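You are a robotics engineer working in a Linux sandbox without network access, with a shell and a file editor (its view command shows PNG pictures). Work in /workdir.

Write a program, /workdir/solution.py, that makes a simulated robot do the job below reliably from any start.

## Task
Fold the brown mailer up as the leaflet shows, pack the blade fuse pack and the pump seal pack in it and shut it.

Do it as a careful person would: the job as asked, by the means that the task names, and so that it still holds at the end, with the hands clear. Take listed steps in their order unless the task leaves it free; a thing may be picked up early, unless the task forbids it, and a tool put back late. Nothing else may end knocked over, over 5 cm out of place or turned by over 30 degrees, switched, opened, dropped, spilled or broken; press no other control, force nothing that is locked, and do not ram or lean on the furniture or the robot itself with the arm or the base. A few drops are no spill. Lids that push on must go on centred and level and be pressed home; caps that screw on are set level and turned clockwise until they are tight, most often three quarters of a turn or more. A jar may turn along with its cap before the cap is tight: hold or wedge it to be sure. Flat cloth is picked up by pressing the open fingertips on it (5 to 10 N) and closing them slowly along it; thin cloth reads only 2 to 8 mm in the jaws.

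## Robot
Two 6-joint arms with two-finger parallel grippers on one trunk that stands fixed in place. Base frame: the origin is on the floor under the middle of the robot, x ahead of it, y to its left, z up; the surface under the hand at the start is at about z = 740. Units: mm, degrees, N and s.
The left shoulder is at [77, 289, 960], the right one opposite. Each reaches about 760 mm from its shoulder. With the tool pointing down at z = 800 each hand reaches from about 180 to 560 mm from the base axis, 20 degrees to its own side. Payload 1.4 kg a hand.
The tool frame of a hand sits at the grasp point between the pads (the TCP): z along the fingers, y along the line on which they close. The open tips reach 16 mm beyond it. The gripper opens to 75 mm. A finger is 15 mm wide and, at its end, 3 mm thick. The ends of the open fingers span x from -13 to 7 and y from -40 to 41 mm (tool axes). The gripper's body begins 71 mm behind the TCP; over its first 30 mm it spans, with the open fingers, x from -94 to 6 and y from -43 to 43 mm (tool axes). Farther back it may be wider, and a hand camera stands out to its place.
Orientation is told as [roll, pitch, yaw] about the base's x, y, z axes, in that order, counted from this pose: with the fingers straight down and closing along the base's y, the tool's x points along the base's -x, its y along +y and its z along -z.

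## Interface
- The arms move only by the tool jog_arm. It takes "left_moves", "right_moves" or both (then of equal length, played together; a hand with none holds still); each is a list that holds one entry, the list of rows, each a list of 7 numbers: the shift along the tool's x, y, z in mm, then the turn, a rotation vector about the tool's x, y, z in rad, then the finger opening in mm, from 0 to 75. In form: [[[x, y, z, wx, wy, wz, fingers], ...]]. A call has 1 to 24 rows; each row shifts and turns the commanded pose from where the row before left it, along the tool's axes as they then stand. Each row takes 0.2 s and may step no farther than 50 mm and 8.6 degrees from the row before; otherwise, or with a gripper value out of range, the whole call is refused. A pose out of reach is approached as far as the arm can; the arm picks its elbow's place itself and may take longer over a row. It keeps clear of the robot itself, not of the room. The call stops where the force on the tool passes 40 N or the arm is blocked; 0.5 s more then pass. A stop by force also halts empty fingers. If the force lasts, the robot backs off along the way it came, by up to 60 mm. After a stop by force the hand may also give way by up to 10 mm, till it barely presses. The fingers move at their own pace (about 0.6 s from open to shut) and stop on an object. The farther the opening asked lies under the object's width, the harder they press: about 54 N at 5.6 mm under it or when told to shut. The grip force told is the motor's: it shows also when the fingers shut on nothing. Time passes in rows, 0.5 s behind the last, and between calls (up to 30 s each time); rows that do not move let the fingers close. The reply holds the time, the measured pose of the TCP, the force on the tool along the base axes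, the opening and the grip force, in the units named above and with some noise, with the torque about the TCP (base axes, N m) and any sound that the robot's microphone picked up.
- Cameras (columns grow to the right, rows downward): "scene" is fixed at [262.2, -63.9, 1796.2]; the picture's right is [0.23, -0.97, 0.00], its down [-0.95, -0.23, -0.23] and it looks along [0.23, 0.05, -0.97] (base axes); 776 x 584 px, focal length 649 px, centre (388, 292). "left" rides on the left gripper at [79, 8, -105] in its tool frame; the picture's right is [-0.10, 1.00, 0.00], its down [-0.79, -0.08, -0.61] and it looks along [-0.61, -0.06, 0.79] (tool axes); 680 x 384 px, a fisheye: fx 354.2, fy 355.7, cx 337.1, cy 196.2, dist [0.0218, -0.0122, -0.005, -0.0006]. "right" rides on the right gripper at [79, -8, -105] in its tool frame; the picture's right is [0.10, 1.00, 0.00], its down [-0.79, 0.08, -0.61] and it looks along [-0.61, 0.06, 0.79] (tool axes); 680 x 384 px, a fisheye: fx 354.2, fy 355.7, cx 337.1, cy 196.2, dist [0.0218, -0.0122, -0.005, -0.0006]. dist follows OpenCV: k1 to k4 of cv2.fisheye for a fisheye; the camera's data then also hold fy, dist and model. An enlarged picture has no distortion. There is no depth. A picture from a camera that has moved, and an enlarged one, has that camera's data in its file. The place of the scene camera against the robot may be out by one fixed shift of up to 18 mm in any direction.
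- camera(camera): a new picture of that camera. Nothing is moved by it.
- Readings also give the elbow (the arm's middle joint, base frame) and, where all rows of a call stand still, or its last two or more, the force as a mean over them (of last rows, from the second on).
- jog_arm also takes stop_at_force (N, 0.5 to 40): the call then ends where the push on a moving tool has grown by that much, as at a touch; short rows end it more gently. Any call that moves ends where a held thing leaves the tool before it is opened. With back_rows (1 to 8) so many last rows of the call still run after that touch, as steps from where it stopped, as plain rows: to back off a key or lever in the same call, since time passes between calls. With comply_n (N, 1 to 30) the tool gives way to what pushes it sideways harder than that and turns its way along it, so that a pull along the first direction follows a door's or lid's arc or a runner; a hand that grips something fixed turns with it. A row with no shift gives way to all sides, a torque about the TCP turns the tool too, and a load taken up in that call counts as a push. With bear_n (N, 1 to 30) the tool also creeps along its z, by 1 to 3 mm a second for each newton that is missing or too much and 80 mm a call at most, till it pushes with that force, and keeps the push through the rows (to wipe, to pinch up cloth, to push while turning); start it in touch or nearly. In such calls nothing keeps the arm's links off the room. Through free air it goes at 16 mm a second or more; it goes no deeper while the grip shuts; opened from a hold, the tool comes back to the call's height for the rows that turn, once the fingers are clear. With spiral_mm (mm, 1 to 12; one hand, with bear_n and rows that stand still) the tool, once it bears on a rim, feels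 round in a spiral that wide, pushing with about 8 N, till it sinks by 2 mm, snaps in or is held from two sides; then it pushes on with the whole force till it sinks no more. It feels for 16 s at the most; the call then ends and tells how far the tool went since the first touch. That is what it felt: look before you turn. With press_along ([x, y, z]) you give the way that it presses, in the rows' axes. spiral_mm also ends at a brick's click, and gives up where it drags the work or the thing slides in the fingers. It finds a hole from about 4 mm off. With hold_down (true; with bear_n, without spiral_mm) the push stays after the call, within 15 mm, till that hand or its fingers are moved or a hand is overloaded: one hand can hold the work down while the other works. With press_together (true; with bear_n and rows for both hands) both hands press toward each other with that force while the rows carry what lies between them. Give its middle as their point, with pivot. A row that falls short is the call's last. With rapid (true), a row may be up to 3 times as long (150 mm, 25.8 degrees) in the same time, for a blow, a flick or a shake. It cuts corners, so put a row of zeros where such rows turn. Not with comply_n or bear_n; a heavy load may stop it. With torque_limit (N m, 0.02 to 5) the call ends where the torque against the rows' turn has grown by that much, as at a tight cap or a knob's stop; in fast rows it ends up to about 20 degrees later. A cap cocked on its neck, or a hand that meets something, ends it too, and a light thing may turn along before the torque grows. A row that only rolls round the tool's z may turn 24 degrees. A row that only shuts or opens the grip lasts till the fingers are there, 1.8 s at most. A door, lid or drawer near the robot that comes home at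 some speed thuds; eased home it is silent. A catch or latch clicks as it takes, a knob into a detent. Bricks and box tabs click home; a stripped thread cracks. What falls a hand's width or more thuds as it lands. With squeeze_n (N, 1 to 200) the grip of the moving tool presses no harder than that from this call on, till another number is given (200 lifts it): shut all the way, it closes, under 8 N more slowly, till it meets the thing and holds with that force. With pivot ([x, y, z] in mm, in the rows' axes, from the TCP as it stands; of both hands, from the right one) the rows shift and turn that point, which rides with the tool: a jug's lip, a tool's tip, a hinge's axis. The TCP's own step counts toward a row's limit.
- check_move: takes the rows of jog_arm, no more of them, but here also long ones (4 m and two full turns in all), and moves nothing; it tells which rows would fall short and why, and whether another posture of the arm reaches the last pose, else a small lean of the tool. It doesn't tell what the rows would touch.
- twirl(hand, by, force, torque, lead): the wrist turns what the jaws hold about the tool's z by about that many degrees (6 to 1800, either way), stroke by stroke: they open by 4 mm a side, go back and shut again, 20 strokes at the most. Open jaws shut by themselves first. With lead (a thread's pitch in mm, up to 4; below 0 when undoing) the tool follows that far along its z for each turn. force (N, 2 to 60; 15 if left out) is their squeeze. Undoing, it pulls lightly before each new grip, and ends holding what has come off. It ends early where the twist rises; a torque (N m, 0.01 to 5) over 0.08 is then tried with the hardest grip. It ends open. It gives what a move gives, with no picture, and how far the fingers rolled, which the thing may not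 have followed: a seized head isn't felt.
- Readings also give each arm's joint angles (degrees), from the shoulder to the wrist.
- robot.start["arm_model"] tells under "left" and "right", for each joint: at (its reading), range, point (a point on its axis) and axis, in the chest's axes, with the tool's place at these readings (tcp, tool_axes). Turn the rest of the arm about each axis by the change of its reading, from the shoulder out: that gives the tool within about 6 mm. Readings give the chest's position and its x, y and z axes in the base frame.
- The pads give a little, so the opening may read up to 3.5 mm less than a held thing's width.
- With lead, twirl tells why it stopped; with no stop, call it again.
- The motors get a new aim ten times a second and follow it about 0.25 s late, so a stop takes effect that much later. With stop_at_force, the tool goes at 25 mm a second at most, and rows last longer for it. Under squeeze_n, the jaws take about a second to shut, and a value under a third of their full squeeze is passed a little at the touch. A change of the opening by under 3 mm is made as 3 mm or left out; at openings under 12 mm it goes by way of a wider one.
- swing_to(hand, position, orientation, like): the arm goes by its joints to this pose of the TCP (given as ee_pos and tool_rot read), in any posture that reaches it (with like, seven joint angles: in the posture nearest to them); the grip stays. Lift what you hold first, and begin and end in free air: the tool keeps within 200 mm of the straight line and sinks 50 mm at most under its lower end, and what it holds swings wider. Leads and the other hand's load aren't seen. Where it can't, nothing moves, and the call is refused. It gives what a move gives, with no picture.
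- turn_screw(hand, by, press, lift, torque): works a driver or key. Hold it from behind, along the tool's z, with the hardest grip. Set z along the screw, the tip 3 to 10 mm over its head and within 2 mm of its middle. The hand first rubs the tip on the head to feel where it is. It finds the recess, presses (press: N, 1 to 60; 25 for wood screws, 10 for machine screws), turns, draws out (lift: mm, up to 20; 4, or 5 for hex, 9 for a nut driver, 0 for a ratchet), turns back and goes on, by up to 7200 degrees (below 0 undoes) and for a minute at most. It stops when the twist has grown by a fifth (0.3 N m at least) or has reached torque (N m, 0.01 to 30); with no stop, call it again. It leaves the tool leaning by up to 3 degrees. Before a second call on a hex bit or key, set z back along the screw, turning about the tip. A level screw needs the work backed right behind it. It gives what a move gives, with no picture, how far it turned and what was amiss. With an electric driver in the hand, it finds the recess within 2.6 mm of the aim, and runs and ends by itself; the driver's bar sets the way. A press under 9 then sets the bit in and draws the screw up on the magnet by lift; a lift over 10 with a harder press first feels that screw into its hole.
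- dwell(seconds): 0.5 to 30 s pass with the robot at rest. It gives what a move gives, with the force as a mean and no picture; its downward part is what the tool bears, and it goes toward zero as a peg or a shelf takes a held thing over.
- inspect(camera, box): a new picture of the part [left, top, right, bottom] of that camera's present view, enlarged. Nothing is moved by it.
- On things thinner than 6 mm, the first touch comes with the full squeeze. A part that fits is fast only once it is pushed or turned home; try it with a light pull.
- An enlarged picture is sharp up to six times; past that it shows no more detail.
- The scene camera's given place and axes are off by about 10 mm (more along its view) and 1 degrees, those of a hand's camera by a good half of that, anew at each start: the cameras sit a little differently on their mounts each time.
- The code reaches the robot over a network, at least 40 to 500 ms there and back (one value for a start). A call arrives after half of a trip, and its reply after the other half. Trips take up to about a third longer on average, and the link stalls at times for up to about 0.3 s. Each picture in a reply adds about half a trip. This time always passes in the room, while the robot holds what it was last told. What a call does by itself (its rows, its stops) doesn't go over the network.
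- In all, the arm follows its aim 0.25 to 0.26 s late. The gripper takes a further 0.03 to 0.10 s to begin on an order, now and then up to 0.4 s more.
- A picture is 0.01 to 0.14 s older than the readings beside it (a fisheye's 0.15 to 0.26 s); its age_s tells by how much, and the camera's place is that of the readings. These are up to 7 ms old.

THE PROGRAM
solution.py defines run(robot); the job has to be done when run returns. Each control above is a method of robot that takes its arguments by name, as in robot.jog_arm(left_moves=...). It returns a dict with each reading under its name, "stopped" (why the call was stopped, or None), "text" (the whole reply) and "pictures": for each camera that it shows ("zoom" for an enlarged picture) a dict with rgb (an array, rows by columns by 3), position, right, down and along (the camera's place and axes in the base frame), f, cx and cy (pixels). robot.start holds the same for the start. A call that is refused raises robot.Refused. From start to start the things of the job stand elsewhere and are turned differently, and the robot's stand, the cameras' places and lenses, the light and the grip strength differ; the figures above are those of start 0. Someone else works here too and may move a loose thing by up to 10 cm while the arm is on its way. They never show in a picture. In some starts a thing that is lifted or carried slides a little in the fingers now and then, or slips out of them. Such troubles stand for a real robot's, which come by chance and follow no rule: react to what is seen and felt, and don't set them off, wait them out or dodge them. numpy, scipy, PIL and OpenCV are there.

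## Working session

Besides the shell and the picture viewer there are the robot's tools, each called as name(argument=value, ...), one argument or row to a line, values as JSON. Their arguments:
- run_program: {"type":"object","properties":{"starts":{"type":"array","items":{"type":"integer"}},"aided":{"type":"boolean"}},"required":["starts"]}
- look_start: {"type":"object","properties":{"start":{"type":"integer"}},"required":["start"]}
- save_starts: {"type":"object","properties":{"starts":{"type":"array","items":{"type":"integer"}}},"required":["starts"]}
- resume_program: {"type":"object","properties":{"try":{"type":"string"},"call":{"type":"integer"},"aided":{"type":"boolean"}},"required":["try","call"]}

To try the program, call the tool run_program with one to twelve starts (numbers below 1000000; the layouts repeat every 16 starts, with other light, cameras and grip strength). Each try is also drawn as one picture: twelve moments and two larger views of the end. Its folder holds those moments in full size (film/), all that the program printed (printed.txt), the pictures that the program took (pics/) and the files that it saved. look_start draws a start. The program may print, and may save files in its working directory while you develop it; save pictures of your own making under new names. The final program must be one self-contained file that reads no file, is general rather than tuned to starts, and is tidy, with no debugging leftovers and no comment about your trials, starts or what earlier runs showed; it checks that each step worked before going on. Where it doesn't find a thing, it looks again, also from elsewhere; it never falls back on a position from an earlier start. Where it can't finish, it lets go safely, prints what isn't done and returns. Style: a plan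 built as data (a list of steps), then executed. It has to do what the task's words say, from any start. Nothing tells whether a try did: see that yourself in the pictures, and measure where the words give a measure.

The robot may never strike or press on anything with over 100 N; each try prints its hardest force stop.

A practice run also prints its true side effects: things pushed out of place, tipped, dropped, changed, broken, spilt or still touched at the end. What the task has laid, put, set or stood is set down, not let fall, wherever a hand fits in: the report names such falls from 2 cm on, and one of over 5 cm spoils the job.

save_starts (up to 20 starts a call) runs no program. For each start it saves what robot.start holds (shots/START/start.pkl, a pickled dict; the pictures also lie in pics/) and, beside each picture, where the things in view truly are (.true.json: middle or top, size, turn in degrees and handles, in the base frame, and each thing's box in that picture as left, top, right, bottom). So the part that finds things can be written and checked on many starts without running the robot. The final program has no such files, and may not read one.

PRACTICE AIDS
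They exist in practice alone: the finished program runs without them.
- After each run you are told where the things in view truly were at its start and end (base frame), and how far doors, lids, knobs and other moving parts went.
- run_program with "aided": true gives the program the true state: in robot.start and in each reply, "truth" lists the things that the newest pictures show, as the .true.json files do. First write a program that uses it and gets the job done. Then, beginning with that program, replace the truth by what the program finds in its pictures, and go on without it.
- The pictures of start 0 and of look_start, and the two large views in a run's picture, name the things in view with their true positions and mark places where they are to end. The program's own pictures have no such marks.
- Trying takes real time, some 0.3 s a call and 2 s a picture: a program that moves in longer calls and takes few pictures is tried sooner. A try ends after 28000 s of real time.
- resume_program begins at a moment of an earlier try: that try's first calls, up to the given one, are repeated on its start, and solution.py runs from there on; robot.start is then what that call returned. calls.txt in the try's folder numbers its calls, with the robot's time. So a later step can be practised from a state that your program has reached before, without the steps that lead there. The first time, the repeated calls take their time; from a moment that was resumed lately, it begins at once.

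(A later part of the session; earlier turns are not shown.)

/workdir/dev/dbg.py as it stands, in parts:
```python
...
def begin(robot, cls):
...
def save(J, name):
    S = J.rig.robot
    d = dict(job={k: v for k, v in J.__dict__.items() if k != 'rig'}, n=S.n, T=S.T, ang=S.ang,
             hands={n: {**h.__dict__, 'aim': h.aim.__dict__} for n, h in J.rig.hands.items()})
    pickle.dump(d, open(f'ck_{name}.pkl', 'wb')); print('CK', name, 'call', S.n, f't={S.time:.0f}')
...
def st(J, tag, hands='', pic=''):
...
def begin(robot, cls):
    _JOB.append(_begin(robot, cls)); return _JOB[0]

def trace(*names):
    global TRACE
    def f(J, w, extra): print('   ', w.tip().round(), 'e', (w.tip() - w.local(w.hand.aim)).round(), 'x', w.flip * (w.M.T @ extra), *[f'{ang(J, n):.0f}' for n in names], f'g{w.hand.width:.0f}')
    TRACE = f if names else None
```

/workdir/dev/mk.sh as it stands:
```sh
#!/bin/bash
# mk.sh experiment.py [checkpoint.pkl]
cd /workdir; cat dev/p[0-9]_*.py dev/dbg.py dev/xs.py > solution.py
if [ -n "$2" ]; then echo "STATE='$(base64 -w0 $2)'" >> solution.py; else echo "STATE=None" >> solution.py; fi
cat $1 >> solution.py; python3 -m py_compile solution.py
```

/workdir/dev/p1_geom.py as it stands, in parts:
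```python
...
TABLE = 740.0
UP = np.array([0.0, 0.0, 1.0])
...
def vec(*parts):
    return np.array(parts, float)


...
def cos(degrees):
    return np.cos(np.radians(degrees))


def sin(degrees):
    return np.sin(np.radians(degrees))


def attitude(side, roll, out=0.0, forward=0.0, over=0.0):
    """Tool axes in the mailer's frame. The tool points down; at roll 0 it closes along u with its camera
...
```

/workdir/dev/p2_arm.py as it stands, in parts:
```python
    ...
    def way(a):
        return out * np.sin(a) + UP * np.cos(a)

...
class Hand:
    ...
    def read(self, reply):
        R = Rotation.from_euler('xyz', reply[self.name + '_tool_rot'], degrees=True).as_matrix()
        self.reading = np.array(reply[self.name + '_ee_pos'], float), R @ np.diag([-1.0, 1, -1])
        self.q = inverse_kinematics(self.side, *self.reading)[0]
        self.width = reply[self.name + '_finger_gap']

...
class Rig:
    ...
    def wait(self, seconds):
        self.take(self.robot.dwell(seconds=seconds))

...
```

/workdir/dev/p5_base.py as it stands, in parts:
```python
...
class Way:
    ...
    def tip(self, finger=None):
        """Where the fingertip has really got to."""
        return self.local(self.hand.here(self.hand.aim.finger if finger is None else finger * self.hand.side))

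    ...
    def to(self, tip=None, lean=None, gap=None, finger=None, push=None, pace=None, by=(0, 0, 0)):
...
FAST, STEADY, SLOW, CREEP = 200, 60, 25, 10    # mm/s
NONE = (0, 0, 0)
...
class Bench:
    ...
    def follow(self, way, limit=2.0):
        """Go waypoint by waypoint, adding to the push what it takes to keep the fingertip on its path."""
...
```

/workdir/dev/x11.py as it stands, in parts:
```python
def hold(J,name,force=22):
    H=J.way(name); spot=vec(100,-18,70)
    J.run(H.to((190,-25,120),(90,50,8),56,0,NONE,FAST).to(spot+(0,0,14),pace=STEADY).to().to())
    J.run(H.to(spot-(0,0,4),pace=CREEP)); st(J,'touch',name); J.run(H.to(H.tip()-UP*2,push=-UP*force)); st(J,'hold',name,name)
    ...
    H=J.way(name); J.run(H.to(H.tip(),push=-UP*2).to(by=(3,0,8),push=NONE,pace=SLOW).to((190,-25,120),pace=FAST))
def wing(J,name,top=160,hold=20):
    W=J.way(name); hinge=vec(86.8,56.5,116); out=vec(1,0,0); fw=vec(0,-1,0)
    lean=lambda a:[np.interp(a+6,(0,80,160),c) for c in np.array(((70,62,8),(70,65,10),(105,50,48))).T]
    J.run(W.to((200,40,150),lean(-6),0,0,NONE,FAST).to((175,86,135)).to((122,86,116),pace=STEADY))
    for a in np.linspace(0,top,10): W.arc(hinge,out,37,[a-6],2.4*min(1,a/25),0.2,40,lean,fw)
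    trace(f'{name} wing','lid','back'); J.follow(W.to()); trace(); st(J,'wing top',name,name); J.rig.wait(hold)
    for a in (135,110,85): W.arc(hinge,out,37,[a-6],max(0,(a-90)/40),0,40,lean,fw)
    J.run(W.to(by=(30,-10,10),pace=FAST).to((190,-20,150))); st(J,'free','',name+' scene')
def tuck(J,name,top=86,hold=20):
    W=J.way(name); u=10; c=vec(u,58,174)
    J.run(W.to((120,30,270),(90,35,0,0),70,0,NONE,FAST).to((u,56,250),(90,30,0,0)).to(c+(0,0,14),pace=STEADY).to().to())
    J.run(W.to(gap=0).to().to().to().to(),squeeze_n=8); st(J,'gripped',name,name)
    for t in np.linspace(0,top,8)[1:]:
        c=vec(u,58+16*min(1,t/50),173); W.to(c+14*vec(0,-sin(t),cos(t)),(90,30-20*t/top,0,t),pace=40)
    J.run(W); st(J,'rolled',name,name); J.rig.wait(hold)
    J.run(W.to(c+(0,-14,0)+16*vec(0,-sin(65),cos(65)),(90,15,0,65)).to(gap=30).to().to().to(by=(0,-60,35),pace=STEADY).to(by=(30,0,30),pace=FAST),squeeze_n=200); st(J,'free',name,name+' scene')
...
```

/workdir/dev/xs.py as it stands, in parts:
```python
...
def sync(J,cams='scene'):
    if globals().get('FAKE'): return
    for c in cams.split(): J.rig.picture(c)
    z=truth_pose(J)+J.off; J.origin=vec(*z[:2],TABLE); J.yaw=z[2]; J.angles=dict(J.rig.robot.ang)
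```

resume_program(
  try="048_start14",
  call=388,
  aided=true,
)

```text
start 14: the program ran to its end; ended at 959 s after 49 calls; force stops 1, the hardest at 147 N; side effects: none; picture: runs/049_start14/film.png
truly, at the start (base frame, mm): brown mailer middle [311.0, -129.0, 741.0], turned -95.0 degrees; blade fuse pack middle [353.0, 301.0, 749.0], turned 80.0 degrees; brown mailer inside top [315.0, -129.0, 743.0], turned -95.0 degrees; pump seal pack middle [346.0, -446.0, 749.0], turned -57.0 degrees; brown mailer right wall top middle [297.0, -293.0, 741.0], turned to 0.0 degrees (shut 90.0, open 0.0); brown mailer right outer wall middle [300.0, -258.0, 741.0], turned to -0.0 degrees (shut 90.0, open 0.0); brown mailer right inner wall middle [295.0, -327.0, 741.0], turned to 0.0 degrees (shut 90.0, open 0.0); brown mailer right front ear middle [215.0, -241.0, 741.0], turned to -0.0 degrees (shut 90.0, open 0.0); brown mailer right back ear middle [387.0, -255.0, 741.0], turned to 0.0 degrees (shut 90.0, open 0.0); brown mailer front wall middle [224.0, -121.0, 741.0], turned to 0.0 degrees (shut 90.0, open 0.0); brown mailer back wall middle [399.0, -136.0, 741.0], turned to -0.0 degrees (shut 90.0, open 0.0); brown mailer right lid wing middle [476.0, -253.0, 741.0], turned to 0.0 degrees (shut 90.0, open 0.0); brown mailer lid middle [485.0, -143.0, 741.0], turned to -0.0 degrees (shut 90.0, open 0.0); brown mailer left front ear middle [235.0, -2.0, 741.0], turned to -0.0 degrees (shut 90.0, open 0.0); brown mailer left outer wall middle [322.0, 1.0, 741.0], turned to -0.0 degrees (shut 90.0, open 0.0); brown mailer left back ear middle [407.0, -16.0, 741.0], turned to 0.0 degrees (shut 90.0, open 0.0)
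truly, at the end (base frame, mm): brown mailer middle [362.0, -4.0, 741.0], turned -83.0 degrees; blade fuse pack middle [355.0, 47.0, 752.0], turned 11.0 degrees; brown mailer inside top [366.0, -4.0, 743.0], turned -83.0 degrees; pump seal pack middle [358.0, -46.0, 752.0], turned 6.0 degrees; brown mailer left outer wall middle [349.0, 94.0, 773.0], turned to 89.6 degrees (shut 90.0, open 0.0); brown mailer left inner wall middle [350.0, 87.0, 773.0], turned to 85.6 degrees (shut 90.0, open 0.0); brown mailer tuck flap middle [396.0, 0.0, 941.0], turned to 1.4 degrees (shut 90.0, open 0.0); brown mailer left wall top middle [349.0, 90.0, 804.0], turned to 93.7 degrees (shut 90.0, open 0.0); brown mailer front wall middle [306.0, -11.0, 773.0], turned to 89.8 degrees (shut 90.0, open 0.0); brown mailer left lid wing middle [390.0, 110.0, 859.0], turned to 10.7 degrees (shut 90.0, open 0.0); brown mailer lid middle [409.0, 2.0, 859.0], turned to 7.4 degrees (shut 90.0, open 0.0); brown mailer right lid wing middle [422.0, -107.0, 859.0], turned to 1.4 degrees (shut 90.0, open 0.0); brown mailer back wall middle [417.0, 3.0, 773.0], turned to 91.0 degrees (shut 90.0, open 0.0); brown mailer right wall top middle [374.0, -98.0, 805.0], turned to 89.8 degrees (shut 90.0, open 0.0); brown mailer right outer wall middle [374.0, -102.0, 773.0], turned to 89.6 degrees (shut 90.0, open 0.0); brown mailer right front ear middle [343.0, -102.0, 772.0], turned to 89.5 degrees (shut 90.0, open 0.0)
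truly, parts that move: brown mailer right wall top turns from 90 (shut) to 0 (open) degrees: 0 at the start, -0.4 to 91.1 on the way, 89.8 at the end; brown mailer right outer wall turns from 90 (shut) to 0 (open) degrees: -0 at the start, -0 to 90.4 on the way, 89.6 at the end; brown mailer right inner wall turns from 90 (shut) to 0 (open) degrees: 0 at the start, -0.1 to 109.6 on the way, 89.6 at the end; brown mailer right front ear turns from 90 (shut) to 0 (open) degrees: -0 at the start, -10.8 to 150.7 on the way, 89.5 at the end; brown mailer right back ear turns from 90 (shut) to 0 (open) degrees: 0 at the start, -7.8 to 150.7 on the way, 89.5 at the end; brown mailer front wall turns from 90 (shut) to 0 (open) degrees: 0 at the start, 0 to 141.6 on the way, 89.8 at the end; brown mailer back wall turns from 90 (shut) to 0 (open) degrees: -0 at the start, -0 to 98.1 on the way, 91 at the end; brown mailer right lid wing turns from 90 (shut) to 0 (open) degrees: 0 at the start, -7.8 to 5.3 on the way, 1.4 at the end
#392 touch | F=90 B=90 lid=7 tL=94 iL=86 eFR=90 eBR=90 oR=90 tR=90 iR=90 | M 400 -15 -97 | r[ 96.5 -20.4  66.2] e[-3.5 -2.4  0.2] f[-1.1  1.1 -3.9] g56
#394 hold | eFL=90 | M 400 -15 -97 | r[101.8 -28.4  54.6] e[ 5.3 -8.  -9.6] f[ -6.1   2.2 -30.3] g55
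    [122.  60. 114.] e [-1. -0. -2.] x [0.1 0.  0.2] 1 7 90 g0
    [123.  46. 113.] e [-0. -3. -3.] x [0.1 0.3 0.5] 9 7 90 g0
    [120.  37. 116.] e [ 1. -1.  0.] x [0.  0.4 0.5] 10 7 90 g0
    [113.  32. 118.] e [1. 3. 2.] x [-0.   0.1  0.3] 12 11 90 g0
    [103.  28. 120.] e [0. 5. 4.] x [-0.1 -0.4 -0. ] 13 13 90 g0
    [ 89.  22. 123.] e [-3.  2.  7.] x [ 0.2 -0.5 -0.6] 17 15 90 g0
    [ 80.  23. 122.] e [0. 3. 6.] x [ 0.2 -0.8 -1.2] 28 15 90 g0
    [ 77.  32. 126.] e [ 8.  8. 10.] x [-0.4 -1.2 -1.6] 24 22 90 g0
  >>#405 stopped in row 2 (right hand): the force on the tool passed its limit at 147 N (the readings are from after the stop); the commanded pose is now the measured one
#406 wing top | lid=14 eBL=90 wL=14 oL=90 | M 375 -27 -87 | l[ 69.8  34.  128.8] e[0. 0. 0.] f[ 2.9 -3.5  2.4] g0
#410 free | lid=8 wL=11 | M 371 -32 -86 |
  !! unhold:812 right table -0 wp0 cam
#416 touch |  | M 377 -34 -82 | l[104.2 -26.8  64.5] e[ 4.2 -8.8 -1.5] f[-4.9  3.1 -4.6] g56
#418 hold |  | M 377 -34 -82 | l[178.1 -97.8   7. ] e[ 73.9 -71.  -55.5] f[ -4.9   0.6 -15.7] g56
    [123.  80. 142.] e [-1. 20. 26.] x [ 0.1 -1.2 -1.6] -1 8 91 g0
#422 wing top |  | M 377 -34 -82 | r[122.6  80.  142.1] e[-1.  19.6 26.1] f[-3.2 -2.1 -9. ] g0
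#426 free |  | M 361 -5 -83 |
CK G call 427 t=920
#430 gripped |  | M 361 -5 -83 | r[ 14.8  69.  226.1] e[ 4.8 11.  38.1] f[ -3.7   0.7 -12.9] g46
  !! tuck:827 hands 3  wp5 R body L finger
#432 rolled |  | M 361 -5 -83 tilt1 | r[ 20.   79.1 247.6] e[10.  19.  73.6] f[ -2.5 -12.7 -10.2] g0
  !! tuck:828 hands 2  wp1 R finger L body
#436 free |  | M 362 -4 -83 | r[ 48.6  -4.7 285. ] e[ 8.6  9.8 40.3] f[  2.9 -16.7  -2.1] g30
CK T call 437 t=957
```

```bash
cd /workdir
python3 - <<'E'
s=open('dev/x11.py').read()
b=s.index("def wing(")
s='''def hold(J,name,goal=None):
    H=J.way(name); spot=vec(52,-56.5,47)
    J.run(H.to((170,-70,130),(90,50,0),40,0,NONE,FAST).to(spot+(8,0,40)).to(spot,pace=STEADY).to().to())
    J.run(H.to(gap=0).to().to().to().to(),squeeze_n=35)
    if goal is not None:
        J.origin,J.yaw=goal; H=J.way(name); J.run(H.to(spot,(90,50,0),pace=STEADY).to().to())
    J.run(H.to(H.tip(),push=-UP*7)); st(J,'hold',name,name)
def unhold(J,name):
    H=J.way(name); J.run(H.to(H.tip(),push=NONE).to(gap=36).to().to().to(by=(8,0,40),pace=STEADY).to((170,-70,130),pace=FAST),squeeze_n=200)
'''+s[b:]
s=s[:s.index("def tuck(")]+'''def tuck(J,name,top=82,hold=20):
    W=J.way(name); u=22; c=vec(u,56,174)
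    J.run(W.to((130,20,270),(90,35,0,0),70,0,NONE,FAST).to((u,50,250),(90,30,0,0)).to(c+(0,0,14),pace=STEADY).to().to())
    J.run(W.to(gap=0).to().to().to().to(),squeeze_n=8); st(J,'gripped',name,name)
    for t in np.linspace(0,top,8)[1:]:
        c=vec(u,56+20*min(1,t/50),173); W.to(c+14*vec(0,-sin(t),cos(t)),(90,30,0,t),pace=40)
    J.run(W); st(J,'rolled',name,name)
    J.run(W.to(finger=-1).to(gap=30).to().to(),squeeze_n=200); st(J,'opened',name,name)
    at=lambda t:c+36*vec(0,-sin(t),cos(t))+1.4*vec(0,cos(t),sin(t))
    J.run(W.to(at(78),(90,30,0,70),pace=SLOW)); st(J,'slid',name,name)
    trace('tuck','lid')
    for t in (92,105,118): W.to(at(t),push=(0,0,-4.2))
    J.follow(W); trace(); J.rig.wait(hold); st(J,'pushed',name,name)
    J.run(W.to(at(90),push=(0,0,-1)).to(at(62),(90,30,0,55),push=NONE).to(by=(0,-55,38),pace=STEADY).to(by=(40,0,30),pace=FAST)); st(J,'free',name,name+' scene')
def run(robot):
    J=begin(robot,Bench); sync(J); hold(J,'right',(vec(365,0,TABLE),-90)); sync(J); wing(J,'left'); unhold(J,'right'); sync(J); hold(J,'left'); sync(J); wing(J,'right'); sync(J); save(J,'G'); tuck(J,'right'); sync(J); save(J,'T')
'''
open('dev/x11.py','w').write(s)
E
dev/mk.sh dev/x11.py runs/048_start14/ck_P.pkl && python3 dev/fake.py 14 | grep  '!!'; python3 -c "
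exec(open('dev/clr.py').read())
print(attitude(1,90,30,0,80)[:,1])"
```

```text
[-0.  -0.2 -1. ]
```

resume_program(
  try="048_start14",
  call=388,
  aided=true,
)

```text
start 14: the program ran to its end; ended at 960 s after 62 calls; force stops 0; side effects: spares box front is still touched; picture: runs/050_start14/film.png
truly, at the start (base frame, mm): brown mailer middle [311.0, -129.0, 741.0], turned -95.0 degrees; blade fuse pack middle [353.0, 301.0, 749.0], turned 80.0 degrees; brown mailer inside top [315.0, -129.0, 743.0], turned -95.0 degrees; pump seal pack middle [346.0, -446.0, 749.0], turned -57.0 degrees; brown mailer right wall top middle [297.0, -293.0, 741.0], turned to 0.0 degrees (shut 90.0, open 0.0); brown mailer right outer wall middle [300.0, -258.0, 741.0], turned to -0.0 degrees (shut 90.0, open 0.0); brown mailer right inner wall middle [295.0, -327.0, 741.0], turned to 0.0 degrees (shut 90.0, open 0.0); brown mailer right front ear middle [215.0, -241.0, 741.0], turned to -0.0 degrees (shut 90.0, open 0.0); brown mailer right back ear middle [387.0, -255.0, 741.0], turned to 0.0 degrees (shut 90.0, open 0.0); brown mailer front wall middle [224.0, -121.0, 741.0], turned to 0.0 degrees (shut 90.0, open 0.0); brown mailer back wall middle [399.0, -136.0, 741.0], turned to -0.0 degrees (shut 90.0, open 0.0); brown mailer right lid wing middle [476.0, -253.0, 741.0], turned to 0.0 degrees (shut 90.0, open 0.0); brown mailer lid middle [485.0, -143.0, 741.0], turned to -0.0 degrees (shut 90.0, open 0.0); brown mailer left front ear middle [235.0, -2.0, 741.0], turned to -0.0 degrees (shut 90.0, open 0.0); brown mailer left outer wall middle [322.0, 1.0, 741.0], turned to -0.0 degrees (shut 90.0, open 0.0); brown mailer left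 back ear middle [407.0, -16.0, 741.0], turned to 0.0 degrees (shut 90.0, open 0.0)
truly, at the end (base frame, mm): brown mailer middle [396.0, 7.0, 743.0], turned -90.0 degrees; blade fuse pack middle [392.0, 57.0, 754.0], turned 6.0 degrees; brown mailer inside top [400.0, 7.0, 745.0], turned -90.0 degrees; pump seal pack middle [389.0, -34.0, 754.0], turned 0.0 degrees; brown mailer left wall top middle [394.0, 103.0, 806.0], turned to 93.1 degrees (shut 90.0, open 0.0); brown mailer front wall middle [338.0, 8.0, 773.0], turned to 89.6 degrees (shut 90.0, open 0.0); brown mailer left inner wall middle [395.0, 99.0, 775.0], turned to 86.3 degrees (shut 90.0, open 0.0); brown mailer left outer wall middle [395.0, 106.0, 775.0], turned to 89.6 degrees (shut 90.0, open 0.0); brown mailer tuck flap middle [393.0, 7.0, 931.0], turned to 27.1 degrees (shut 90.0, open 0.0); brown mailer left lid wing middle [429.0, 117.0, 859.0], turned to 6.1 degrees (shut 90.0, open 0.0); brown mailer lid middle [431.0, 7.0, 860.0], turned to 16.6 degrees (shut 90.0, open 0.0); brown mailer back wall middle [451.0, 7.0, 777.0], turned to 90.9 degrees (shut 90.0, open 0.0); brown mailer right lid wing middle [428.0, -103.0, 860.0], turned to 5.1 degrees (shut 90.0, open 0.0); brown mailer right inner wall middle [394.0, -84.0, 775.0], turned to 89.6 degrees (shut 90.0, open 0.0); brown mailer right wall top middle [393.0, -88.0, 806.0], turned to 89.7 degrees (shut 90.0, open 0.0); brown mailer right outer wall middle [394.0, -91.0, 775.0], turned to 89.6 degrees (shut 90.0, open 0.0)
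truly, parts that move: brown mailer right wall top turns from 90 (shut) to 0 (open) degrees: 0 at the start, 0 to 90.1 on the way, 89.7 at the end; brown mailer right outer wall turns from 90 (shut) to 0 (open) degrees: -0 at the start, -0 to 89.6 on the way, 89.6 at the end; brown mailer right inner wall turns from 90 (shut) to 0 (open) degrees: 0 at the start, 0 to 89.6 on the way, 89.6 at the end; brown mailer right front ear turns from 90 (shut) to 0 (open) degrees: -0 at the start, -0 to 89.5 on the way, 89.5 at the end; brown mailer right back ear turns from 90 (shut) to 0 (open) degrees: 0 at the start, 0 to 0 on the way, 0 at the end; brown mailer front wall turns from 90 (shut) to 0 (open) degrees: 0 at the start, 0 to 91.2 on the way, 89.6 at the end; brown mailer back wall turns from 90 (shut) to 0 (open) degrees: -0 at the start, -0 to 91.2 on the way, 90.9 at the end; brown mailer right lid wing turns from 90 (shut) to 0 (open) degrees: 0 at the start, 0 to 17.2 on the way, 5.1 at the end
 -11.6] g3
    [123.  60. 116.] e [-1. -0.  0.] x [ 0.1  0.  -0. ] 0 7 90 g0
    [123.  47. 114.] e [-0. -2. -2.] x [0.1 0.2 0.1] 10 10 90 g0
    [120.  40. 116.] e [1. 2. 0.] x [-0.   0.   0.1] 12 12 91 g0
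    [113.  37. 119.] e [1. 7. 3.] x [-0.1 -0.6 -0.2] 13 14 91 g0
    [104.  32. 122.] e [1. 9. 6.] x [-0.3 -1.5 -0.7] 14 18 91 g0
    [ 91.  26. 123.] e [-0.  6.  7.] x [-0.2 -1.7 -1.1] 14 26 91 g0
    [ 79.  21. 123.] e [-1.  1.  7.] x [-0.1 -1.4 -1.4] 18 33 91 g0
    [ 70.  33. 126.] e [ 0.  9. 10.] x [-0.1 -1.4 -1.4] 18 33 91 g0
    [ 65.  52. 140.] e [ 4. 21. 24.] x [-0.2 -1.4 -1.5] 6 32 91 g0
#407 wing top | lid=31 tk=9 wL=6 eFR=90 iR=89 | M 380 4 -89 | l[ 64.5  52.1 139.8] e[ 4.4 21.2 23.8] f[-8.   6.2 -6.9] g0
#411 free | lid=15 | M 380 4 -89 |
#417 hold | tk=1 | M 383 3 -90 | l[ 51.4 -54.3  47.3] e[ 0.9 -0.7 -2.2] f[ 0.4  0.2 -5.4] g3
    [126.  56. 104.] e [  2.  -4. -12.] x [-0.2  0.4  1.1] 1 15 91 g0
    [125.  46. 107.] e [ 2. -3. -9.] x [-0.3  0.6  1.9] 6 16 91 g0
    [118.  39. 114.] e [-1.  1. -2.] x [-0.2  0.5  1.9] 8 18 91 g0
    [110.  34. 118.] e [-2.  5.  2.] x [-0.1  0.1  1.7] 9 22 91 g0
    [101.  30. 120.] e [-1.  7.  4.] x [ 0.1 -0.6  1.4] 10 26 91 g0
    [ 88.  25. 122.] e [-3.  6.  6.] x [ 0.4 -1.1  0.8] 12 31 91 g0
    [ 79.  29. 125.] e [-1.  9.  9.] x [ 0.4 -1.9  0. ] 17 31 91 g0
    [ 71.  40. 128.] e [ 2. 16. 12.] x [ 0.1 -1.9 -0.6] 17 32 91 g0
    [ 73.  59. 143.] e [13. 28. 27.] x [-0.4 -1.6 -1.1] 5 31 91 g0
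#429 wing top | lid=30 tk=9 eFL=90 wR=5 | M 384 5 -90 | r[ 72.7  59.1 142.6] e[12.7 28.2 26.6] f[-15.3  13.5 -12.2] g0
#433 free | lid=15 tk=1 | M 383 4 -91 |
CK G call 434 t=917
#437 gripped |  | M 383 4 -91 | r[ 24.2  56.3 179.7] e[ 2.2  0.3 -8.3] f[-0.3  0.1 -0.3] g48
#439 rolled | F=89 B=87 lid=25 tk=50 | M 403 13 -86 | r[ 24.8  69.4 219.9] e[ 2.8  7.2 44.9] f[-3.6  3.8 -5.8] g0
#441 opened | lid=22 tk=54 | M 403 13 -86 | r[ 27.6  71.  238. ] e[ 5.6  8.9 63.1] f[-4.2  3.2 -5.9] g29
  !! tuck:833 hands 12  wp0 R finger L finger
#443 slid | B=90 lid=24 tk=43 | M 397 8 -90 tilt2 | r[ 26.2  60.1 223.6] e[ 4.2 19.1 41.7] f[-0.2 -6.9 -4.4] g29
  !! tuck:836 hands 14  wp0 R body L finger
    [ 26.  58. 220.] e [ 4. 18. 47.] x [-0.2 -0.7 -1.9] 43 24 g29
#446 pushed |  | M 396 8 -90 tilt2 | r[ 26.3  57.7 220.7] e[ 4.3 17.8 47.6] f[ -1.8  -3.8 -10.6] g29
  !! tuck:837 hands 13  wp0 R finger L finger
#449 free | lid=17 tk=27 | M 396 7 -90 tilt2 | r[ 63.   -6.3 259.8] e[1.  3.9 0.7] f[ 1.2 -3.7  1.3] g30
CK T call 450 t=959
```

```bash
cd /workdir; ls dev; wc -l dev/*.py
```

```text
arm.py
build.sh
clr.py
core.py
dbg.py
exp.py
fake.py
flatfit.py
kin.py
mk.sh
model.py
mont.py
p1_geom.py
p2_arm.py
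p3_mailer.py
p4_vision.py
p5_base.py
x1.py
x10.py
x11.py
x2.py
x3.py
x4.py
x5.py
x6.py
x7.py
x8.py
x9.py
xs.py
  103 dev/arm.py
   87 dev/clr.py
   13 dev/core.py
  123 dev/dbg.py
   76 dev/exp.py
   34 dev/fake.py
   42 dev/flatfit.py
   28 dev/kin.py
   44 dev/model.py
   13 dev/mont.py
   60 dev/p1_geom.py
  253 dev/p2_arm.py
   77 dev/p3_mailer.py
  103 dev/p4_vision.py
  173 dev/p5_base.py
    7 dev/x1.py
   54 dev/x10.py
   33 dev/x11.py
   23 dev/x2.py
   25 dev/x3.py
   11 dev/x4.py
   27 dev/x5.py
   17 dev/x6.py
   59 dev/x7.py
   15 dev/x8.py
   68 dev/x9.py
   16 dev/xs.py
 1584 total
```

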